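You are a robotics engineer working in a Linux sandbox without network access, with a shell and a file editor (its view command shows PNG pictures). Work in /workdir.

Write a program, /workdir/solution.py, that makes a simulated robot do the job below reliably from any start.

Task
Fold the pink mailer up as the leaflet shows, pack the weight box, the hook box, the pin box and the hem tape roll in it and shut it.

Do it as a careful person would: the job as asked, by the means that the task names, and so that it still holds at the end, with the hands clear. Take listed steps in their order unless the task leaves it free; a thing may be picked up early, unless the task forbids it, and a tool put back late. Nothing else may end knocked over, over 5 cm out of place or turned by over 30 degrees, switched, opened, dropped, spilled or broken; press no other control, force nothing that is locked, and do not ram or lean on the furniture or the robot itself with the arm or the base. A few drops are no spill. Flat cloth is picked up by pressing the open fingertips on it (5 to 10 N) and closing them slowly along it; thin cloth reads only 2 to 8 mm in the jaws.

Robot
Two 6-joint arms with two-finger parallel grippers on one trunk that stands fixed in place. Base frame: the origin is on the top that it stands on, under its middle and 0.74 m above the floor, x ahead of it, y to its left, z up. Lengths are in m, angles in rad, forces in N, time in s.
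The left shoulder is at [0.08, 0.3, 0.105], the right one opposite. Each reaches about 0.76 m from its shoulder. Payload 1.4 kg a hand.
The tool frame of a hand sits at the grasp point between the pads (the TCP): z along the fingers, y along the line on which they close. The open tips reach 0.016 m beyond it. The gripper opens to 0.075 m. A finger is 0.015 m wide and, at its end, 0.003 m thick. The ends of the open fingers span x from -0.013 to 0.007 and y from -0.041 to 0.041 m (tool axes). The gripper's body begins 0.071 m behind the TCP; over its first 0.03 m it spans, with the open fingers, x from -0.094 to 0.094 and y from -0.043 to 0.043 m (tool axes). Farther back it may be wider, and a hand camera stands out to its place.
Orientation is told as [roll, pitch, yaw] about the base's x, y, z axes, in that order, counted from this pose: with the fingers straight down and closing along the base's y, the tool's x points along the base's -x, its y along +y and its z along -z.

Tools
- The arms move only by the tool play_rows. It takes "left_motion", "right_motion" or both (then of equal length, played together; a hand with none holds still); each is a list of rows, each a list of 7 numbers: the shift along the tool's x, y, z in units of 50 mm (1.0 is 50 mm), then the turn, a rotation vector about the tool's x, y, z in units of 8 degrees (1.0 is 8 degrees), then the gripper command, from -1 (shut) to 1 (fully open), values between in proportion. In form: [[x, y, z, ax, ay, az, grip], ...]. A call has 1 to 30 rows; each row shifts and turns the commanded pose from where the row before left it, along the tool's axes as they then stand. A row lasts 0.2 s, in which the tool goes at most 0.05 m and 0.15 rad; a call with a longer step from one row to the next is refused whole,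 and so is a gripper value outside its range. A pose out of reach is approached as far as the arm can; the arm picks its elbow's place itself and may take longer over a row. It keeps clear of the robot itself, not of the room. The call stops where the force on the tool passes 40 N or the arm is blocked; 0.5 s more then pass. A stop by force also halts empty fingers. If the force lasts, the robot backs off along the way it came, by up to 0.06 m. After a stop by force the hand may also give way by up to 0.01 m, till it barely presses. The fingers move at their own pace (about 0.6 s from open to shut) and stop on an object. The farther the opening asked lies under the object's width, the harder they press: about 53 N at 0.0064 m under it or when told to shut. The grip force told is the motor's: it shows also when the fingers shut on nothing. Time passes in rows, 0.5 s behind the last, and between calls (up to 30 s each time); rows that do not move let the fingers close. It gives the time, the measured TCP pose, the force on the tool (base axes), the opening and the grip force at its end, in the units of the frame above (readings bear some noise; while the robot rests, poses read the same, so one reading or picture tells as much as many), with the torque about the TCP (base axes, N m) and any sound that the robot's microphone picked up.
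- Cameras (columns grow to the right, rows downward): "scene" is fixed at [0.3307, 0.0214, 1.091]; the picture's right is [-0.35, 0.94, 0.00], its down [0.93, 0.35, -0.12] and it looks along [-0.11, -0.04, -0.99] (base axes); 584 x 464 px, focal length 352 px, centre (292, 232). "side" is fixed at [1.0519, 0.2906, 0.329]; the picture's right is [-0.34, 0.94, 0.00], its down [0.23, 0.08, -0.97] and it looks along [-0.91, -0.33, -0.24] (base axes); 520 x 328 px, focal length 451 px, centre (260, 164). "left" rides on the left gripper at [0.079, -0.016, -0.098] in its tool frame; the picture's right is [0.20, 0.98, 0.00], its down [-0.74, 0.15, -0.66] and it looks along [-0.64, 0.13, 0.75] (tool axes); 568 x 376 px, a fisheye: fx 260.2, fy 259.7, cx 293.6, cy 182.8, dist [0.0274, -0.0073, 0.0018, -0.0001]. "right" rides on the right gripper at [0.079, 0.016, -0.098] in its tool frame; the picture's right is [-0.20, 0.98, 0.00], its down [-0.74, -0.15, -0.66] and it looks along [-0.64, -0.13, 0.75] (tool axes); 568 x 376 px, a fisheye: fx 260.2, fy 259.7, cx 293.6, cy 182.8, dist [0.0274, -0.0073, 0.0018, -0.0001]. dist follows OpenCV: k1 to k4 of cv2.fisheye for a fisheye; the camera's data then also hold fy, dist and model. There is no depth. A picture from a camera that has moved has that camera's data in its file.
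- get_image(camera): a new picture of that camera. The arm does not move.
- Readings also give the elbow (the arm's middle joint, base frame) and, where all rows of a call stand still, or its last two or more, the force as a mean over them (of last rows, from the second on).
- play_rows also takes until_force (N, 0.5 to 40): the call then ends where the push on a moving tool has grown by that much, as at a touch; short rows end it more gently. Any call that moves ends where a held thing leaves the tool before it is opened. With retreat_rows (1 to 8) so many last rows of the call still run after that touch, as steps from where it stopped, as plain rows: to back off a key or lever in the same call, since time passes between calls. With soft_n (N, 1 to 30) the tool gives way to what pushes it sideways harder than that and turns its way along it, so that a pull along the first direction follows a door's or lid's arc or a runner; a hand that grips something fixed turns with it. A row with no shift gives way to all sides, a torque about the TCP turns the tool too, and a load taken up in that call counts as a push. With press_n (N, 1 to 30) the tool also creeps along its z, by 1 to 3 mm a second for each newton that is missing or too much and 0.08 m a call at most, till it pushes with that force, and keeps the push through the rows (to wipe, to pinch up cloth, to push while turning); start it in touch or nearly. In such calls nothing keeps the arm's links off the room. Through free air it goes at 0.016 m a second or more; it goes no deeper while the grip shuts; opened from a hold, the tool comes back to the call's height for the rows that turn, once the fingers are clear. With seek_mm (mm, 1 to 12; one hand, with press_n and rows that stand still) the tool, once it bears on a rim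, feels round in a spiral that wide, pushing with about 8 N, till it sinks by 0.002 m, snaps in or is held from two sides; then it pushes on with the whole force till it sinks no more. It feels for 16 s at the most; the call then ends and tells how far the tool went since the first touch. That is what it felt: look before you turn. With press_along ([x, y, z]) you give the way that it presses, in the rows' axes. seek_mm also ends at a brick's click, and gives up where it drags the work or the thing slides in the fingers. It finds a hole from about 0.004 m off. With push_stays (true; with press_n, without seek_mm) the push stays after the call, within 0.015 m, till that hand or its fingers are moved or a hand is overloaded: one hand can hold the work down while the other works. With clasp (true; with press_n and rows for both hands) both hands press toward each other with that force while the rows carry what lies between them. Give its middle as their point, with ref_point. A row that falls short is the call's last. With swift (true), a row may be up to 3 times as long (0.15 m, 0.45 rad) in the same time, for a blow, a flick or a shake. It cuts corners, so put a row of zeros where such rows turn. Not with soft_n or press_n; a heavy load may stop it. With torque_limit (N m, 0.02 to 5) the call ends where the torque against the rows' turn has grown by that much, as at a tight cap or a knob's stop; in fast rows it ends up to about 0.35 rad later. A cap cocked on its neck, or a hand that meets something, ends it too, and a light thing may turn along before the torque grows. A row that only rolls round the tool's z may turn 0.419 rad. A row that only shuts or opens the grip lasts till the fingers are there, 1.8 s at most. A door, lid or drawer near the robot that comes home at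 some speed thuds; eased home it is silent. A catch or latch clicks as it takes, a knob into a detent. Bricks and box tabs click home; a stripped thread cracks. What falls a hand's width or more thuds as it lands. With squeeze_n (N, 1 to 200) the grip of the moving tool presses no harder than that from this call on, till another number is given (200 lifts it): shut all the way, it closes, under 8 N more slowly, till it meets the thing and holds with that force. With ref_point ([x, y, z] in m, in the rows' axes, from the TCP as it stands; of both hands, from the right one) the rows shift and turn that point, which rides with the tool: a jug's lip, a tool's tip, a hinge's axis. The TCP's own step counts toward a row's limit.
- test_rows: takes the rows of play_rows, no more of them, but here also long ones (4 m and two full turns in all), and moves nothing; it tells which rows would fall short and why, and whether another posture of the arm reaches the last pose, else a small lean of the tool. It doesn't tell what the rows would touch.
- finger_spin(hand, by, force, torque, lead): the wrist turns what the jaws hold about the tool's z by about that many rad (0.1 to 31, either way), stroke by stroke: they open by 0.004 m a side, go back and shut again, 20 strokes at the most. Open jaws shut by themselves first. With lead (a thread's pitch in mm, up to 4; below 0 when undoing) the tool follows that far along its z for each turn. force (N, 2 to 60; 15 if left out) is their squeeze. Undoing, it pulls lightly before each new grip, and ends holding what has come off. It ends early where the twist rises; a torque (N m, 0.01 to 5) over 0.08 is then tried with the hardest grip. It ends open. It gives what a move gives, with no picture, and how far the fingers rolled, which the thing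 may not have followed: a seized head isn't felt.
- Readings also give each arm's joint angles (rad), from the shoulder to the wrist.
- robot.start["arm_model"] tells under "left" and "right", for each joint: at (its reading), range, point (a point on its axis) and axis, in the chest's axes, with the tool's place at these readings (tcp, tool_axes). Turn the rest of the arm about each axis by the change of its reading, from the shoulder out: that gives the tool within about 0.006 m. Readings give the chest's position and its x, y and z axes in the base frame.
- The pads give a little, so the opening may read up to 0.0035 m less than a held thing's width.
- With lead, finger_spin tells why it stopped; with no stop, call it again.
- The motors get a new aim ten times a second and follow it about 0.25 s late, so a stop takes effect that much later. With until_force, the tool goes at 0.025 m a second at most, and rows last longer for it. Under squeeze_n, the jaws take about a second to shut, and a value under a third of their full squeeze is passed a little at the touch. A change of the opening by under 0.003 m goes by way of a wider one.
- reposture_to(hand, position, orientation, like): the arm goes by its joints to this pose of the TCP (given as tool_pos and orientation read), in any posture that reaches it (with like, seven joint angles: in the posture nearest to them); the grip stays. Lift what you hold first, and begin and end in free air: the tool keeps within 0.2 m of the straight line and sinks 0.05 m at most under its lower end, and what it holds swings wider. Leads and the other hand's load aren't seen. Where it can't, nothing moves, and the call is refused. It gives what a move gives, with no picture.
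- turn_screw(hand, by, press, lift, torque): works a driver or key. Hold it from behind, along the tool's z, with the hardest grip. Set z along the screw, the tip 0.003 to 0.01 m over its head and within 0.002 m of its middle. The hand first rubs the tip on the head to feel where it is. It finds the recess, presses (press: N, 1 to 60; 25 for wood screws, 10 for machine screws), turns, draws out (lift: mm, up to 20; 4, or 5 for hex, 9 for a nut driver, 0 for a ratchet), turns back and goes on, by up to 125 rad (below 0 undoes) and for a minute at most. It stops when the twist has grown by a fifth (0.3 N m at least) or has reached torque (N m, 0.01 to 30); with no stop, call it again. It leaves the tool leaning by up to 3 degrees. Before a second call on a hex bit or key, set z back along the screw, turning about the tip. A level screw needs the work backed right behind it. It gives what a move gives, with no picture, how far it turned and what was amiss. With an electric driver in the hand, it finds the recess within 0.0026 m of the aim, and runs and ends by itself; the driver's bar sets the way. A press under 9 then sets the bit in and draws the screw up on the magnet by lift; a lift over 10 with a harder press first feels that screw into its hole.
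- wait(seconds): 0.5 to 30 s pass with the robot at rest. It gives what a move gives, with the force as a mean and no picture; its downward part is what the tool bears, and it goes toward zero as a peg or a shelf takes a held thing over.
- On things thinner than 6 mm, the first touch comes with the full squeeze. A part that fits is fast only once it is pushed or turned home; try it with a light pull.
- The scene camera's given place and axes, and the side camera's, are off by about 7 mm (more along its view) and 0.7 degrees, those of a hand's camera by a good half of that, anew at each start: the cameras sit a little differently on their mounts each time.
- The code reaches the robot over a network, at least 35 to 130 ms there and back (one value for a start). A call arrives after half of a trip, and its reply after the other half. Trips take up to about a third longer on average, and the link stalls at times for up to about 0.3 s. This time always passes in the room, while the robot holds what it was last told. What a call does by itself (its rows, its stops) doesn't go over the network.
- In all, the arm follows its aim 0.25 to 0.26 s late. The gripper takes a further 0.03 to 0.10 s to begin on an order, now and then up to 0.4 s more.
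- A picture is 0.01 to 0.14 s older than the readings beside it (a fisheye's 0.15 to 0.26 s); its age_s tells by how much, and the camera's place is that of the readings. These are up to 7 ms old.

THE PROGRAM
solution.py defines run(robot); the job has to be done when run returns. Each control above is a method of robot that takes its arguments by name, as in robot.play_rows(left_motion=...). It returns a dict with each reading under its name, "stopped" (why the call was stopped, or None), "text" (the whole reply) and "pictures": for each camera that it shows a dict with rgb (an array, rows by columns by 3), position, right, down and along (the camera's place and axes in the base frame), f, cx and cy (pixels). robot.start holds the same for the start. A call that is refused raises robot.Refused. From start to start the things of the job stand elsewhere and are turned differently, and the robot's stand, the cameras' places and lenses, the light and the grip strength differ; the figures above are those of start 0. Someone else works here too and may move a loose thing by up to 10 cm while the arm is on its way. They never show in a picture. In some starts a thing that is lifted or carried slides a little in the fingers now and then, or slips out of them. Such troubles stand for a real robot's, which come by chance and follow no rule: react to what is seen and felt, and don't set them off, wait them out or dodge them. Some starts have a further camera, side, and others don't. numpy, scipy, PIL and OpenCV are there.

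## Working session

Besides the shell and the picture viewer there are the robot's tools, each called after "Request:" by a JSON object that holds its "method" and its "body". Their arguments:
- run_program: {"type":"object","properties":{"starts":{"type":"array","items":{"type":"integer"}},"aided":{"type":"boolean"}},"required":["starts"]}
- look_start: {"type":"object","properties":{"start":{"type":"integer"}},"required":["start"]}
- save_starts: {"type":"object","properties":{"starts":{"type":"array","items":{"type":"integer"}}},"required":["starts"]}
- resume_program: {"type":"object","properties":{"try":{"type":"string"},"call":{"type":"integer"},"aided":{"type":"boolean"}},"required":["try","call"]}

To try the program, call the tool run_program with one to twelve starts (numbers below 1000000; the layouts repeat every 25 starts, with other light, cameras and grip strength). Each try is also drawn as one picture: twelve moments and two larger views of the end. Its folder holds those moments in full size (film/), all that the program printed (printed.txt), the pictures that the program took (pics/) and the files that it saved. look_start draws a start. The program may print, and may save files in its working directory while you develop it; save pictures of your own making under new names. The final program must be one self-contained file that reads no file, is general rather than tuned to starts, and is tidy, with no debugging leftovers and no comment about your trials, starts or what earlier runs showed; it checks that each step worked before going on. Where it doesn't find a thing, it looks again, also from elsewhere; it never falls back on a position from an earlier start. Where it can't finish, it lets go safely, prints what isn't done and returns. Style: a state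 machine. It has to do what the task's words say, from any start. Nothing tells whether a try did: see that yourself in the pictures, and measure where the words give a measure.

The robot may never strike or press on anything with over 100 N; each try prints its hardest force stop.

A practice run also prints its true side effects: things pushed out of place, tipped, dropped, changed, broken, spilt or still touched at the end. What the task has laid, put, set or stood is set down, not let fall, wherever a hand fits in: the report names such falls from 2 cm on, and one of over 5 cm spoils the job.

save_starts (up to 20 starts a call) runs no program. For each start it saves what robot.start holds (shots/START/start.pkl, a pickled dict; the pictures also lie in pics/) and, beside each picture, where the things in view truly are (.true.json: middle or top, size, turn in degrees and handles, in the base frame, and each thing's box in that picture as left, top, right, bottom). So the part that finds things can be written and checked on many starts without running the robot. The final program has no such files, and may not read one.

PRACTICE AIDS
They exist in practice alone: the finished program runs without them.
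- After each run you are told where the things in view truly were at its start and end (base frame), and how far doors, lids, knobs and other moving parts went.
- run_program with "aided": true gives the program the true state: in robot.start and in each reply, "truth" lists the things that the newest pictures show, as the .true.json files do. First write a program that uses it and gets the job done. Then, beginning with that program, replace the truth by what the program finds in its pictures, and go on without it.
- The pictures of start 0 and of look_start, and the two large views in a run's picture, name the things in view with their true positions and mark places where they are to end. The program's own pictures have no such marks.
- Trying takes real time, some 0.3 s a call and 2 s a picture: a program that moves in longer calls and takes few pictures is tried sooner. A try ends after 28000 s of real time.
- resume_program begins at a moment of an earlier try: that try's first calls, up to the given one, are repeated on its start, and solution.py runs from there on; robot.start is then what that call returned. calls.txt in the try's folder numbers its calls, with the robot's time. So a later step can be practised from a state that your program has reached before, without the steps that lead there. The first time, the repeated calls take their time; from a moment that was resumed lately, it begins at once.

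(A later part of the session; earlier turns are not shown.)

```bash
cd /workdir/src; cat d_motion.py e_plan.py
```

```text
# ---------------------------------------------------------------- moving

ROW_TURN = 0.115
FAST, STEADY, SLOW = 38.0, 10.0, 4.0


class Aim:
    """A tool pose to pass through, with the finger gap, the pace (mm a row) and the fingertips' push (N)."""

    def __init__(self, pose, gap, step=STEADY, push=(0, 0, 0)):
        self.pose, self.gap, self.step, self.push = pose, gap, step, np.array(push, float)

    def moved(self, change):
        return Aim(change @ self.pose, self.gap, self.step, change.R @ self.push)


def between(start, end, share):
    """The tool pose a share of the way from one to another, the fingertips going straight."""
    R = start.R @ turn(turn_vector(start.R.T @ end.R) * share)
    return Frame(R, start(TIP) * (1 - share) + end(TIP) * share - R @ TIP)


def row_count(start, end, step, swing=ROW_TURN):
    distance = max(np.linalg.norm(end.p - start.p), np.linalg.norm(end(TIP) - start(TIP)))
    return max(1, int(np.ceil(max(distance / step, np.linalg.norm(turn_vector(start.R.T @ end.R)) / swing))))


def rows_needed(last, aim):
    return max(row_count(last.pose, aim.pose, aim.step), int(np.linalg.norm(aim.push - last.push) / 3))


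def blend(last, aim, count):
    return [Aim(between(last.pose, aim.pose, share), last.gap + (aim.gap - last.gap) * share, aim.step,
                last.push + (aim.push - last.push) * share) for share in np.arange(1, count + 1) / count]


def joint_line(a, b, step=0.07):
    return np.linspace(a, b, int(np.abs(b - a).max() / step) + 2)


def joint_length(chain):
    return np.abs(np.diff(chain, axis=0)).max(1).sum()


def joints_of(side, pose):
    return solve_joints(side, pose.R, pose.p)[0][0]


class Rig:
    """The two arms. Poses are true ones: the joints' bias, drag and give are made up for."""

    def __init__(self, robot):
        self.robot = robot
        self.reply = robot.start
        self.bias = {side: np.zeros(6) for side in SIDES}
        self.foot = {side: Frame() for side in SIDES}
        self.slack = {side: np.zeros(6) for side in SIDES}
        self.clicks = 0
        self.sent, self.told = {}, {}
        for side in SIDES:
            self.take_over(side, min(FULL_GAP, self.gap(side)))
        self.random = np.random.default_rng(0)

    def take_over(self, side, gap):
        self.sent[side] = self.read(side)
        self.told[side] = Aim(self.pose(side), gap)

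    def correct(self, side, bias, shift):
        """Take an arm's joints and foot to be off by so much; the arm stays where it is."""
        told = self.told[side]
        joints = joints_of(side, self.foot[side].inverse() @ told.pose) + bias - self.bias[side]
        self.bias[side], self.foot[side] = bias, Frame(p=shift)
        self.told[side] = Aim(self.foot[side] @ tool_frame(side, joints), told.gap, told.step, told.push)

    def read(self, side):
        R = Rotation.from_euler('xyz', self.reply[f'{side}_orientation']).as_matrix() @ DOWN
        return Frame(R, 1000 * np.array(self.reply[f'{side}_tool_pos']))

    def gap(self, side):
        return 1000 * self.reply[f'{side}_finger_gap']

    def joints(self, side):
        return joints_of(side, self.read(side)) + self.bias[side]

    def pose(self, side):
        return self.foot[side] @ tool_frame(side, self.joints(side))

    def balls(self, side):
        """The arm where it is and where it has been sent."""
        return arm_balls(side, [self.joints(side), joints_of(side, self.sent[side])], [self.gap(side)] * 2)

    def call(self, name, **arguments):
        try:
            reply = getattr(self.robot, name)(**arguments)
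        except self.robot.Refused as refusal:
            raise Trouble(f'{name} was refused: {refusal}')
        self.clicks += str(reply.get('heard')).count('click')
        return reply

    def rest(self, seconds=0.5):
        self.reply = self.call('wait', seconds=seconds)

    def rows(self, side, way):
        """One aim for each row of a way."""
        return [row for last, aim in zip([self.told[side]] + way, way) for row in blend(last, aim, rows_needed(last, aim))]

    def paired_rows(self, aims):
        """Rows that bring both hands to their aims at the same time."""
        count = max(rows_needed(self.told[side], aim) for side, aim in aims.items())
        return {side: blend(self.told[side], aim, count) for side, aim in aims.items()}

    def command(self, side, aim):
        """The pose to ask for so that the soft, dragging joints come to rest at the aim."""
        q, last = (joints_of(side, self.foot[side].inverse() @ pose) for pose in (aim.pose, self.told[side].pose))
        self.slack[side] = np.clip(self.slack[side] + 3 * (q - last) / DRAG, -1, 1)
        self.told[side] = aim
        return tool_frame(side, np.clip(straining(side, q, aim.push) - self.bias[side] + DRAG * self.slack[side], LOW, HIGH))

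    def motions(self, path):
        """The robot's rows that lead through the commanded poses of one hand or both."""
        motions = {}
        for side, goals in path.items():
            steps = [last.inverse() @ goal.pose for last, goal in zip([self.sent[side]] + [goal.pose for goal in goals], goals)]
            motions[f'{side}_motion'] = [[*(step.p / 50).tolist(), *(np.degrees(turn_vector(step.R)) / 8).tolist(),
                                          float(np.clip(2 * goal.gap / FULL_GAP - 1, -1, 1))] for step, goal in zip(steps, goals)]
        return motions

    def own_gaps(self, side, path, shift=0.0):
        """How near the robot itself each of a hand's commanded poses comes."""
        def balls(hand):
            goals = path.get(hand, [Aim(self.sent[hand], self.gap(hand))])
            places = np.array([goal.pose.p for goal in goals]) + shift * (hand == side)
            return arm_balls(hand, solve_joints(hand, [goal.pose.R for goal in goals], places)[0], [goal.gap for goal in goals])

        return robot_gaps(balls(side), [balls(OTHER[side])])

    def eased(self, path):
        """The commanded poses, drawn a little away from the robot itself where it would not come so near."""
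        for _ in range(5):
            gaps = {side: self.own_gaps(side, path) for side in path}
            verdict = self.call('test_rows', **self.motions(path)) if min(map(min, gaps.values())) < 26 else ()
            short = [side for side in path if f'{side} hand would fall short' in verdict]
            if not short:
                return path
            print('   eased', short, {s: round(g.min()) for s, g in gaps.items()})
            for side in short:
                slopes = np.column_stack([self.own_gaps(side, path, axis) - gaps[side] for axis in np.eye(3)])
                lacks = np.maximum(0, gaps[side].min() + 4 - gaps[side])
                path[side] = [Aim(Frame(p=unit(slope + EZ * 1e-6) * lack) @ goal.pose, goal.gap)
                              for goal, slope, lack in zip(path[side], slopes, lacks)]
        raise Trouble('an arm would come too near the robot')

    def play(self, rows, loose=False, **options):
        """Play rows of aims for one hand or both; the shorter list waits at its end.

        With `loose`, card that slides out from between the fingers is no reason to give up.
        """
        told, last, steps = dict(self.told), dict(self.sent), []
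        for k in range(max(map(len, rows.values()))):
            aims = {side: some[min(k, len(some) - 1)] for side, some in rows.items()}
            goals = {side: self.command(side, aim) for side, aim in aims.items()}
            for left in range(max(row_count(last[side], goals[side], 45, 0.147) for side in rows), 0, -1):
                last = {side: between(last[side], goals[side], 1 / left) for side in rows}
                steps.append((aims, last))
        self.told = told
        for first in range(0, len(steps), 30):
            part = steps[first:first + 30]
            path = self.eased({side: [Aim(poses[side], aims[side].gap) for aims, poses in part] for side in rows})
            self.reply = self.call('play_rows', **self.motions(path), **options)
            short = next((text for key, text in self.reply.items() if 'out of reach' in key), None)
            row = int(re.search(r'\d+', short).group()) - 1 if short else -1
            self.told.update(part[row][0])
            self.sent.update({side: goals[row].pose for side, goals in path.items()})
            why = self.reply['stopped']
            for side in SIDES if why else ():
                self.take_over(side, self.told[side].gap)
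            if why and 'left the tool' in why and loose:
                return self.play(self.paired_rows(steps[-1][0]), loose, **options)
            if why or short:
                raise (Slipped if 'left the tool' in str(why) else Trouble)(f'the arm was held up: {why or short}')

    def move(self, side, way, **options):
        self.play({side: self.rows(side, way)}, **options)

    def load(self, side):
        """The push (N) that would explain how far the fingertips are from where they were sent."""
        q = self.joints(side)
        torque = (joints_of(side, self.sent[side]) + self.bias[side] - q) * STIFFNESS
        noise = DRAG * STIFFNESS
        motion = tip_motion(side, q)[0]
        return np.linalg.lstsq(motion / noise[:, None], torque / noise, rcond=None)[0]

    def lag(self, side):
        """How far the fingertips are short of their aim."""
        return self.told[side].pose(TIP) - self.pose(side)(TIP)

    def push_for(self, side, shift):
        """The push (N) that bends the arm so that the fingertips shift that far."""
        motion = tip_motion(side, self.joints(side))[0]
        return np.linalg.solve(motion.T @ (motion / STIFFNESS[:, None]), shift)

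    def follow(self, stages, resting=None, most=6.0):
        """Pass through stages of aims, pushing up to `most` newtons harder where the fingertips lag.

        The `resting` hand bears on something firm, so its height is left alone.
        """
        extra = dict.fromkeys(SIDES, np.zeros(3))
        for aims in stages:
            for attempt in range(3):
                self.play(self.paired_rows({side: Aim(aim.pose, aim.gap, aim.step, aim.push + extra[side])
                                            for side, aim in aims.items()}), True)
                lags = {side: self.lag(side) * [1, 1, side != resting] for side in aims}
                self.watch(lags, extra)
                for side, lag in lags.items():
                    push = extra[side] + 0.7 * self.push_for(side, lag)
                    extra[side] = push * min(1, most / (np.linalg.norm(push) + 1e-9))
                if max(map(np.linalg.norm, lags.values())) < 4.5:
                    break

    def clearance(self, side, joints, gap, blocks, other):
        """Gaps to the table and the things on it, and to the robot, for each posture."""
        balls = arm_balls(side, joints, gap)
        things = block_gaps(balls[:, MOVING], RADII[MOVING], blocks)
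        return things, robot_gaps(balls, other)

    def route(self, side, start, goal, gap, blocks, margin):
        """Postures that lead through free air from one posture to another, by a narrower way if need be."""
        other = self.balls(OTHER[side])
        ends = self.clearance(side, np.array([start, goal]), gap, blocks, other)

        def advance(a, b):
            """The last posture on the straight way that is reached freely."""
            q = joint_line(a, b)
            away = [np.abs(q - end).max(1) * 40 for end in (start, goal)]
            free = wrist_reach(q) > min(85, wrist_reach([start, goal]).min() - 1)
            for gaps, at_ends, wanted in zip(self.clearance(side, q, gap, blocks, other), ends, (margin, 25.0)):
                free &= gaps >= np.minimum(wanted, np.minimum(at_ends[0] + away[0], at_ends[1] + away[1]) - 2)
            return b if free.all() else q[max(0, free.argmin() - 1)]

        def shifted(q, shifts):
            pose = tool_frame(side, q)
            moved, room = solve_joints(side, [pose.R] * len(shifts), pose.p + np.array(shifts))
            return list(np.clip(moved, LOW + 0.03, HIGH - 0.03)[room > -0.3])

        def shortened(chain):
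            if len(chain) < 3:
                return chain
            k = next((k for k in range(len(chain) - 1, 1, -1) if advance(chain[0], chain[k]) is chain[k]), 1)
            return chain[:1] + shortened(chain[k:])

        if advance(start, goal) is goal:
            return [start, goal]
        trees = []
        for end in (start, goal):
            back = -tool_frame(side, end).R[:, 2]
            ways = [way * reach for reach in (40, 90, 150) for way in (EZ, back, unit(EZ + back))]
            trees.append([[end]] + [[end, q] for q in shifted(end, ways) if advance(end, q) is q])
        joined = sorted(((a, b) for a in trees[0] for b in trees[1]), key=lambda pair: joint_length(pair[0] + pair[1][::-1]))
        for a, b in joined[1:40]:
            if advance(a[-1], b[-1]) is b[-1]:
                return a + b[::-1]
        for attempt in range(400):
            via = start + (goal - start) * self.random.uniform(size=6) + self.random.normal(size=6) * 0.4
            via = np.clip(via - vec(0, 0.25, 0.2, 0, 0, 0), np.maximum(LOW + 0.1, vec(-3, -0.5, 0.9, -3, -3, -3)), HIGH - 0.1)
            chains = {}
            for k in (attempt % 2, 1 - attempt % 2):
                nearest = min(trees[k], key=lambda chain: np.abs(chain[-1] - via).sum())
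                aim, via = via, advance(nearest[-1], via)
                chains[k] = nearest + [via]
                if np.abs(via - nearest[-1]).max() > 0.03:
                    trees[k].append(chains[k])
            if via is aim:
                return shortened(chains[0] + chains[1][-2::-1])
        if margin > 8:
            return self.route(side, start, goal, gap, blocks, margin / 2)
        raise Trouble(f'no free way for the {side} arm')

    def travel_rows(self, side, goal, gap, blocks, margin=18.0):
        last = self.told[side].pose
        (start, end), room = solve_joints(side, [last.R, goal.R], [last.p, goal.p])
        if room[1] < 0:
            raise Trouble(f'a pose is out of the {side} arm\'s reach')
        chain = self.route(side, np.clip(start, LOW + 0.01, HIGH - 0.01), end, gap, blocks, margin)
        way = []
        for a, b in zip(chain, chain[1:]):
            fine = [tool_frame(side, q) for q in joint_line(a, b, 0.015)]
            for here, ahead in zip(fine, fine[1:] + [None]):
                if ahead is None or row_count(last, ahead, FAST) > 1:
                    way.append(Aim(here, gap, FAST))
                    last = here
        return self.rows(side, way)

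    def travel(self, side, goal, gap, blocks, margin=18.0):
        self.play({side: self.travel_rows(side, goal, gap, blocks, margin)})


# ---------------------------------------------------------------- choosing postures

ANY_AXES = np.array([lean(heading, tilt, camera)
                     for tilt, count in ((0, 1), (12, 6), (24, 12), (36, 16), (48, 20), (60, 24))
                     for heading in np.arange(count) * 360 / count for camera in range(0, 360, 24)])


def shortfall(values, wanted, scale):
    return (np.maximum(0, wanted - values) / scale) ** 2


def cramped(gaps, wanted):
    return shortfall(gaps, wanted, 5) + shortfall(gaps, 15, 0.7)


def at_tip(R, point):
    """The tool pose that has the middle between the fingertips at a point."""
    return Frame(R, point - R @ TIP)


def reachable(side, R, tip):
    """The pose with the fingertips at a point, leaning as far as the joints' limits make it."""
    for _ in range(12):
        pose = tool_frame(side, np.clip(joints_of(side, at_tip(R, tip)), LOW + 0.05, HIGH - 0.05))
        R = pose.R
    return pose


def backed(side, pose, distance):
    """The pose drawn back along the fingers, or more steeply upward where the robot is in the way."""
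    poses = [reachable(side, pose.R, pose(TIP) + unit(EZ * steep - pose.R[:, 2]) * distance) for steep in (0, 1, 8)]
    gaps = robot_gaps(arm_balls(side, [joints_of(side, pose) for pose in poses], FULL_GAP / 2))
    return poses[np.minimum(gaps, 25).argmax()]


def cheapest_chain(states, costs, weights):
    """One state from each stage, so that the states' costs and the steps between them are least."""
    total, back, last = None, [], None
    for stage, cost in zip(states, costs):
        keep = np.argsort(cost)[:min(450, np.isfinite(cost).sum())]
        if not len(keep):
            raise Trouble('a place is out of reach')
        here = stage[keep] * weights
        if last is None:
            total, came = cost[keep], None
        else:
            strides = ((last[:, None] - here) ** 2).sum(-1)
            steps = total[:, None] + strides + strides ** 2 / 5
            total, came = steps.min(0) + cost[keep], steps.argmin(0)
        back.append((keep, came))
        last = here
    index, chain = total.argmin(), []
    for keep, came in reversed(back):
        chain.append(keep[index])
        index = index if came is None else came[index]
    return chain[::-1], total.min()


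class Stage:
    """Hand poses, in the mailer's frame, any of which would do at one moment of a stroke."""

    def __init__(self, side, axes, tips, blocks, gap=0.0, push=(0, 0, 0), bias=0.0, most=220):
        self.side, self.blocks, self.gap, self.push = side, blocks, gap, np.array(push, float)
        places = tips - axes @ TIP
        balls = hand_balls(side, gap) @ axes.transpose(0, 2, 1) + places[:, None]
        cost = bias + shortfall(block_gaps(balls, (RADII + MARGINS)[:HAND_COUNT], blocks), 0, 2)
        self.axes, self.places, self.cost, self.most = axes, places, cost, most

    def pose(self, index):
        return Frame(self.axes[index], self.places[index])

    def rate(self, rig, frame, room_blocks, others=None):
        """Joints for each pose with the mailer at a place, and how cramped each posture is, as it is and as it is asked for."""
        side = self.side
        q, room = solve_joints(side, frame.R @ self.axes, frame(self.places))
        rough = np.where(room > 0, self.cost + shortfall(room, 0.3, 0.12) + shortfall(room, 0.09, 0.008), np.inf)
        keep = np.argsort(rough)[:min(self.most, (rough < rough.min() + 60).sum())]
        cost = np.full(len(q), np.inf)
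        if len(keep):
            balls = arm_balls(side, q[keep], self.gap)
            gaps = np.minimum(block_gaps(balls[:, MOVING], (RADII + MARGINS)[MOVING], room_blocks),
                              block_gaps(frame.local(balls[:, BEHIND_HAND]), (RADII + MARGINS)[BEHIND_HAND], self.blocks))
            asked = arm_balls(side, straining(side, q[keep], frame.R @ self.push) - rig.bias[side], self.gap)
            robot = np.min([robot_gaps(balls), robot_gaps(asked, others), block_gaps(asked[:, MOVING], RADII[MOVING], FEET) + 3], 0)
            cost[keep] = rough[keep] + shortfall(gaps, 0, 2.5) + cramped(robot, 35)
        return q, cost


def pointing(side, point, blocks, push=(0, 0, 0)):
    """The shut fingertips at a point, any way round that spares the wrist."""
    strain = (np.linalg.norm(np.cross(ANY_AXES @ HAND, push), axis=1) / 900) ** 2
    return Stage(side, ANY_AXES, point, blocks, 0.0, push, strain)


def pressing(side, point, blocks, push):
    """The shut fingertips bearing down on a point."""
    axes = ANY_AXES[ANY_AXES[:, 2, 2] < -cosd(30)]
    return Stage(side, axes, point + EZ * 3, blocks, 0.0, push, (np.linalg.norm(np.cross(axes @ HAND, EZ), axis=1) / 70) ** 2)


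class Stroke:
    """The least cramped way through some stages, with the mailer at a place; `alike` takes the same choice in each."""

    def __init__(self, rig, stages, frame, room_blocks, others=None, alike=False, steadiness=1.0):
        self.side = stages[0].side
        self.bias = rig.bias[self.side]
        states, costs = zip(*(stage.rate(rig, frame, room_blocks, others) for stage in stages))
        if alike:
            self.chain, self.cost = [sum(costs).argmin()] * len(stages), sum(costs).min()
            if self.cost == np.inf:
                raise Trouble('a place is out of reach')
        else:
            self.chain, self.cost = cheapest_chain(states, costs, steadiness * vec(3, 3, 3, 3, 3, 2.2))
        self.aims = [Aim(frame @ stage.pose(k), stage.gap, STEADY, frame.R @ stage.push) for stage, k in zip(stages, self.chain)]
        self.joints = np.array([q[k] for q, k in zip(states, self.chain)])
        self.note = ' '.join(str(round(c[k])) for c, k in zip(costs, self.chain)) + ' ' + ' | '.join(d for d,_ in __import__('itertools').groupby(describe(a.pose.R) for a in self.aims))

    def balls(self, part=slice(None)):
        """The arm at each stage, and where it is sent in order to get there and to push."""
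        return np.vstack([arm_balls(self.side, [q, straining(self.side, q, aim.push) - self.bias], [aim.gap] * 2)
                          for q, aim in list(zip(self.joints, self.aims))[part]])


def describe(R):
    z = R[:, 2]
    return '%d>%d c%d' % (round(np.degrees(np.arccos(-z[2]))), np.degrees(np.arctan2(z[1], z[0])), np.degrees(np.arctan2(R[1, 0], R[0, 0])))
```

```bash
cd /workdir/src; cat f_job.py
```

```text
# ---------------------------------------------------------------- the folds, in the mailer's frame

BALANCE = vec(0, 50, 0)
FRICTION = 0.6
PIN = 7.0
WINGS = ('left lid wing', 'right lid wing')

# Rolling in a side flap. Each stage gives the box's roll, the angles of the flap's three creases and the leading
# finger's place on the inner wall (along, depth).
LIFTING = [(10, -4, 0, 0, 92, 30), (10, -4, 0, 0, 90, -22), (10, -4, 0, 0, 50, -21), (0, 12, 5, 5, 48, -9)]
RAISING = [(0, 35, 9, 8, 46, -3), (0, 62, 7, 6, 45, -2), (0, 86, 6, 5, 45, -2)]
ROLLING = [(0, 90, 35, 9, 45, -2), (0, 90, 70, 10, 45, -2), (0, 90, 97, 28, 45, -2), (0, 90, 98, 50, 50, -2),
           (0, 90, 98, 58, 57, -2)]
FLAP_MISHAPS = [(90, 72, 107), (50, 52, 61), (60, 55, 10), (8, 60, 6), (0, 0, 0)]


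def flap_parts(end):
    return [f'{end} {part}' for part in ('outer wall', 'wall top', 'inner wall')]


def end_parts(end):
    return flap_parts(end) + [f'{end} front ear', f'{end} back ear']


class Grip:
    """A pinch on a standing panel: the hand's pose in the mailer's frame once the creases are at the angles."""

    def __init__(self, panel, angles, pose):
        self.panel, self.angles, self.pose = panel, angles, pose
        self.wide = 62.0 if 'tuck' in panel else 40.0

    def found(self, mailer):
        """The hand's pose for taking hold of the panel as it stands; a wall or flap turns to the fingers by itself."""
        wanted = Mailer(Frame(), self.angles).panel_frames()[self.panel]
        pose = mailer.panel_frames()[self.panel] @ wanted.inverse() @ self.pose
        return pose if 'ear' in self.panel else Frame(mailer.frame.R @ self.pose.R, pose.p)


def front_grips(angle):
    """Grips on the front wall; a positive tilt leans the hand toward the nearer end."""
    hinge = Frame(about(EX, 90 - angle), (0, -HALF_WIDTH, 0))
    return [Grip('front wall', {'front wall': angle}, hinge @ at_tip(lean(180 * (x > 0), tilt, camera), vec(x, 0, 36)))
            for x in (-50, 50) for tilt in (-30, -15, 0, 15, 30) for camera in (0, 180)]


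def ear_grips(end):
    ear = f'{end} back ear'
    return [Grip(ear, {'back wall': 91, ear: 90}, at_tip(lean(90, tilt, -90), vec(END[end] * EAR_HINGE, 20, 26)))
            for tilt in (15, 25, 35)]


def end_grips(end):
    wall = f'{end} outer wall'
    return [Grip(wall, {wall: 90}, at_tip(lean(90, tilt, camera), vec(END[end] * 94.5, y, 32)))
            for y in (-25, 0, 25) for tilt in (-15, 0, 15, 30) for camera in (-90, 90)]


FRONT_GRIPS = front_grips(86)
STEEP_GRIPS = front_grips(102)
EAR_GRIPS = {end: ear_grips(end) for end in SIDES}
END_GRIPS = {end: end_grips(end) for end in SIDES}


def hand_stage(side, poses, blocks, gap, push=(0, 0, 0)):
    return Stage(side, np.array([pose.R for pose in poses]), np.array([pose(TIP) for pose in poses]), blocks, gap, push)


def held_panels(grip):
    return end_parts(grip.panel.split()[0]) if 'outer' in grip.panel else [grip.panel] + ['lid'] * ('tuck' in grip.panel)


def gripping(side, grips, shape):
    """The grips as one stage."""
    return hand_stage(side, [grip.pose for grip in grips], shape.folded(grips[0].angles).blocks(held_panels(grips[0])), 20.0)


def finding(side, grips, shape, push=(0, 0, 0)):
    """The grips on the panel as it stands, as one stage."""
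    return hand_stage(side, [grip.found(shape) for grip in grips], shape.blocks(held_panels(grips[0])), 20.0, push)


def riding(side, shape, panel, point, force=None, blocks=()):
    """The fingertips at a place on the flat blank, carried along by a panel; force is added to what the crease needs."""
    part, frame = PANELS[panel], shape.panel_frames()[panel]
    if force is not None:
        force += crease_torque(panel, shape.angles[panel]) / ((point - part.hinge) @ part.outward)
    return pointing(side, frame(point), shape.blocks() + list(blocks), frame.R[:, 2] * (force or 0))


def wall_stages(shape, wall):
    """Stages that get under a wall, push it over and down, and let it spring back; and what the holder keeps clear of.

    The way in under the back wall is at the lid's far corner, and from there down behind the rising lid.
    """
    back = wall == 'back wall'

    def raised(angles):
        return shape.folded(angles) if angles[wall] > shape.angles[wall] - 10 else shape

    def bent(angle):
        """The lid bends back where it meets the holding hand."""
        return shape.folded({wall: angle, 'lid': -1.25 * max(0, angle - 103) * back})

    def behind(angle, depth, pushing=True):
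        force = back * np.interp(angle, (60, 100, 130), (1, 2, 7)) if pushing else None
        return riding('right', bent(angle), wall, vec(48, 113 * PANELS[wall].outward[1], depth), force)

    if back:
        path = [(0, 0, 112, 285, 25), (0, 0, 106, 280, -20), (0, 0, 74, 254, -22), (18, 12, 72, 246, -12),
                (34, 18, 68, 215, -12), (48, 12, 60, 170, -12)]
        entry = [riding('right', raised({wall: angle, 'lid': lid}), 'lid', vec(*point)) for angle, lid, *point in path]
    else:
        path = [(0, 48, -150, 25), (0, 48, -146, -20), (0, 48, -121, -24), (30, 48, -114, -14)]
        entry = [riding('right', raised({wall: angle}), wall, vec(*point)) for angle, *point in path]
    stops = [(65, -5), (90, -5), (115, -3), (133, -3), (138, -4)] + [(144, -4), (149, -4)] * (not back)
    over = [behind(*stop) for stop in stops]
    away = [behind(*stop, False) for stop in ((stops[-1][0] - 15, -9), (105, -9), (80, -35))]
    if back:
        leaning = [block for angle in (55, 75) for block in shape.folded({wall: angle, 'lid': -22}).blocks()]
        away[1:] = [behind(90, -16, False), pointing('right', vec(150, 112, 30), leaning)]
    clear = bent(110).blocks() + bent(stops[-1][0]).blocks(('lid', 'tuck flap') + WINGS)
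    return entry + over + away, pressing('left', vec(45, -13, CARD) if back else vec(35, 22, CARD), clear, -EZ * 10)


def ear_stages(shape, ear):
    """Stages that lead the fingertips down behind an ear and round its crease, low enough not to tip its wall."""
    x, y = PANELS[ear].outward[0], PANELS[PANELS[ear].parent].outward[1]
    side, start, peak = ear.split()[0], shape.angles[ear], 153 if 'front' in ear else 165
    if 'front' in ear and start < 25:
        start = min(start, -36)
    wings = [block for tipped in (-8, 5, 18)
             for block in shape.folded({'back wall': min(95, shape.angles['back wall'] + tipped)}).halo(WINGS, 10)]

    def behind(angle, depth, height, force=None):
        point = vec(x * 136, y * (HALF_WIDTH + height), depth)
        return riding(side, shape.folded({ear: angle}), ear, point, force, wings)

    entry = shape.panel_frames()[ear](vec(x * 136, y * (HALF_WIDTH + 25), -22))
    if start < 0:
        along = vec(x * (EAR_HINGE + 40 * cosd(start)), y * (HALF_WIDTH + 25), 57 * sind(start) - 24)
        entry = shape.panel_frames()[PANELS[ear].parent](along)
    first = max(start + 15, 0)
    angles = np.linspace(first, peak, int((peak - first) / 22) + 2)
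    pushes = [behind(angle, -5, np.interp(angle, (70, 120), (15, 32)), 0) for angle in angles]
    return ([pointing(side, entry, shape.blocks() + wings + shape.halo([ear], 8))] + pushes
            + [behind(peak - 20, -7, 50), behind(peak - 40, -7, 80)])


def rolled(end, roll):
    """The mailer's frame with one end raised, the other end's crease staying on the table."""
    pivot, R = vec(-END[end] * HALF_LENGTH, 0, 0), about(EY, -END[end] * roll)
    return Frame(R, pivot - R @ pivot)


def flap_stops(shape, side):
    """The stages that a side flap has yet to go through."""
    outer, top, inner = (shape.angles[part] for part in flap_parts(side))
    if max(outer, top + inner - 20) < 22:
        return LIFTING + RAISING + ROLLING
    outer, curl = (90, min(top + inner, 80)) if outer > 75 else (outer, min(top + inner, 120))
    now = min(curl, 55), max(curl - 55, 0)
    ahead = [(0, max(wall, outer), *max((top, inner), now, key=sum), along, depth) for _, wall, top, inner, along, depth in RAISING + ROLLING]
    return [(0, outer, *now, 45, -26)] + list(dict.fromkeys(ahead))


def flap_stages(shape, side, stops):
    """One finger stands a side flap up and rolls it in; once it curls, the other finger keeps the outer wall upright."""
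    (outer, _, inner), end, stages = flap_parts(side), END[side], []
    ways = [(y, sway, camera) for y in (-12, 0, 12) for sway in (-36, -24, -12, 0, 12, 24, 36) for camera in (-90, 90)]
    ys, sways, _ = np.array(ways).T
    for roll, wall, top, curl, along, depth in stops:
        state = shape.moved(rolled(side, roll)).folded(dict(zip(flap_parts(side), (wall, top, curl))))
        frames = state.panel_frames()
        leading = frames[inner](vec(end * (INNER_HINGE + along), 0, depth))
        push = frames[inner].R[:, 2] * np.interp(wall + top, (0, 90, 125), (0, 1.3, 2.8)) * (depth > -10)
        tilt, gap = np.interp(wall + top, (92, 125), (55, 40)), np.interp(wall, (35, 62, 86), (0, 20, 60))
        if top + curl > 60:
            height = np.interp(wall + top + curl, (160, 215, 246), (50, 42, 16))
            span = leading - frames[outer](vec(end * (HALF_LENGTH + height), 0, min(-2, depth / 2)))
            tilt, gap = np.degrees(np.arctan2(span[2], -end * span[0])), np.linalg.norm(span) - 4
            push = push + frames[outer].R[:, 2] * 1.5 * (depth > -10) - EZ * np.interp(top + curl, (80, 125), (0, 2.5))
        axes = np.array([lean(90 + 90 * end, min(tilt, 60), camera) @ about(EY, sway) for _, sway, camera in ways])
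        tips = leading + vec(end * cosd(tilt), 0, -sind(tilt)) * (gap / 2 + 2) + axes[:, :, 2] * 3 + ys[:, None] * EY
        blocks = state.blocks(end_parts(side)) + state.halo(WINGS + ('lid',), 15)
        stages.append(Stage(side, axes, tips, blocks, min(gap, FULL_GAP), push, (sways / 35) ** 2 + ((ys - 12) / 8) ** 2))
    return stages


# ---------------------------------------------------------------- packing

OVER = Frame(p=EZ * 78)


def placing_stages(side, notion, place, blocks):
    """The notion's grips with it held over a place, and standing there."""
    return [hand_stage(side, [raised @ place @ grip for grip in notion.grips()], blocks, notion.width) for raised in (OVER, Frame())]


def carrying_stages(side, start, goal, load, gap, blocks):
    """Stages from one hand pose to another that keep a load (points in the tool's frame) low and clear of things."""
    outward, heights = np.mgrid[-160:161:20, 45:215:14].reshape(2, -1)
    stages = []
    for q in np.linspace(joints_of(side, start), joints_of(side, goal), int(np.linalg.norm(goal.p - start.p) / 28) + 3)[1:-1]:
        pose = tool_frame(side, q)
        tips = pose(TIP) * [1, 1, 0] + np.outer(outward, vec(np.cos(q[0]), np.sin(q[0]), 0)) + np.outer(heights, EZ)
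        gaps = block_gaps(tips[:, None] + (load - TIP) @ pose.R.T, 0, blocks)
        stages.append(Stage(side, np.array([pose.R] * len(tips)), tips, blocks, gap, bias=shortfall(gaps, 16, 2) + (heights / 70) ** 2))
    first, last = (hand_stage(side, [pose], [], gap) for pose in (start, goal))
    return [first] + stages + [last]


def sweep_stages(side, shape):
    """The open fingers go down in front of the first two boxes and push them to the back."""
    return [hand_stage(side, [at_tip(lean(90, tilt, -90), vec(0, y, z)) for tilt in (6, 12, 18, 24, 30)], shape.blocks(), 70)
            for y, z in ((-42, 90), (-40, 13), (11, 13), (-5, 13), (-25, 90))]


# ---------------------------------------------------------------- shutting, in the mailer's frame

def tuck_pinches(side, slants, places):
    """Hand poses on the flat blank that pinch the tuck flap, coming from its free edge or slanting in from the side."""
    flat = [np.column_stack([np.cross(closing, -EY), closing, -EY]) for closing in (EZ, -EZ)]
    return [at_tip(about(EZ, -END[side] * slant) @ R, vec(END[side] * x, TUCK_HINGE + y, CARD / 2))
            for slant in slants for R in flat for x, y in places]


def tuck_grips(side):
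    upright = {'back wall': 89, 'lid': 0, 'tuck flap': 0}
    frame = Mailer(Frame(), upright).panel_frames()['tuck flap']
    return [Grip('tuck flap', upright, frame @ pose) for pose in tuck_pinches(side, (15, 30, 45, 60), [(-25, 18), (0, 18)])]


TUCK_GRIPS = {side: tuck_grips(side) for side in SIDES}


def wing_angles(first, peak=146):
    return np.linspace(first + 10, peak, max(1, int((peak - first) / 22) + 1))


def wing_stages(shape, side):
    """Stages that lead the fingertips round a lid wing's crease from behind, and let it spring back."""
    wing = f'{side} lid wing'

    def behind(angle, depth, force=None):
        return riding(side, shape.folded({wing: angle}), wing, 
                      vec(END[side] * np.interp(angle, (10, 35, 100), (124, 129, 123)), 203, depth), force)

    first = shape.angles[wing]
    pushes = [behind(angle, -4, 0) for angle in wing_angles(first)]
    return [behind(first, -26)] + pushes + [behind(126, -8), behind(105, -9), behind(80, -30)]


CREASED = {'lid': 12, 'tuck flap': 52}
TUCK_STOPS = [(-5, 0), (-10, 25), (-14, 50), (-14, 75), (-14, 100), (8, 78), (26, 60), (42, 48), (16, 52)]


def tuck_stages(shape, side):
    """The lid's and the tuck flap's angles while a pinch creases the flap, then draws the lid and its wings down."""
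    pinches, stages = tuck_pinches(side, (15, 30, 45, 60, 75), [(x, 26) for x in (0, 25, 50)]), []
    for lid, tuck in TUCK_STOPS:
        state = shape.folded({'lid': lid, 'tuck flap': tuck})
        frame = state.panel_frames()['tuck flap']
        stages.append(hand_stage(side, [frame @ pinch for pinch in pinches], state.blocks(['tuck flap']), 3.0, -EZ * 2))
    return stages + [hand_stage(side, [frame @ Frame(p=EY * 46) @ pinch for pinch in pinches], state.blocks(['tuck flap']), 36.0)]


# Shutting with one open hand: the front finger bears the tuck flap down and bends it in, the rear finger joins in to
# lower the lid and then presses it home alone. Each stage gives the lid's and the flap's angle, and then either the
# hand's tilt and gap or how far the rear finger stays off the lid.
LOWERING = [(30, 66, 0, 62), (43, 74, 0, 62)]
TUCKING = [(47, 92, 9), (51, 107, 6), (55, 115, 0), (64, 114, -1), (72, 112, -1)]
HOMING = [(75, 102, 17, 50), (79, 98, 6, 60), (85, 93, 3, 64), (92, 89, 0, 64)]


def shut_stages(shape, side):
    ways, stages = [(sway, camera) for sway in (-36, -24, -12, 0, 12, 24, 36) for camera in (0, 180)], []
    first = shape.angles['lid'], shape.angles['tuck flap'] + 3, 0, 62
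    for row in [first] * 2 + [row for row in LOWERING if row[0] > first[0] + 8] + TUCKING + HOMING:
        lid, tuck, *hand = row
        state = shape.folded({'lid': lid, 'tuck flap': tuck})
        frames = state.panel_frames()
        front = frames['tuck flap'](vec(0, TUCK_HINGE + 37, 1))
        rear = frames['lid'](vec(0, TUCK_HINGE - 37, -hand[0] if row in TUCKING else 1))
        if row in TUCKING:
            hand = np.degrees(np.arctan2(*(rear - front)[:0:-1])), np.linalg.norm(rear - front)
        tilt, gap = hand
        half = vec(0, cosd(tilt), sind(tilt)) * gap / 2
        tips = (rear - half if row in HOMING else front + half) + EZ * 24 * (not stages)
        if row in HOMING:
            push = -EZ * np.interp(lid, (76, 92), (2, 7))
        else:
            push = frames['tuck flap'].R[:, 2] * 0.065 * np.clip(tuck - 52, 0, 50) - EZ * (lid > 52)
        axes = np.array([lean(90, tilt, camera) @ about(EY, sway) for sway, camera in ways])
        blocks = state.blocks(('lid', 'tuck flap', 'front wall') + WINGS)
        stages.append(Stage(side, axes, tips, blocks, gap, push, np.array([(sway / 24) ** 2 for sway, _ in ways])))
    return stages


def backstop_stages(shape, side):
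    """Stages that set the fingertips behind the back wall."""
    blocks = [block for lid in (36, 72) for block in shape.folded({'lid': lid}).moved(Frame(p=-EY * 7)).blocks()]
    return [pointing(side, vec(0, HALF_WIDTH + away, 48), blocks, -EY * force) for away, force in ((26, 0), (-1, 4))]
```

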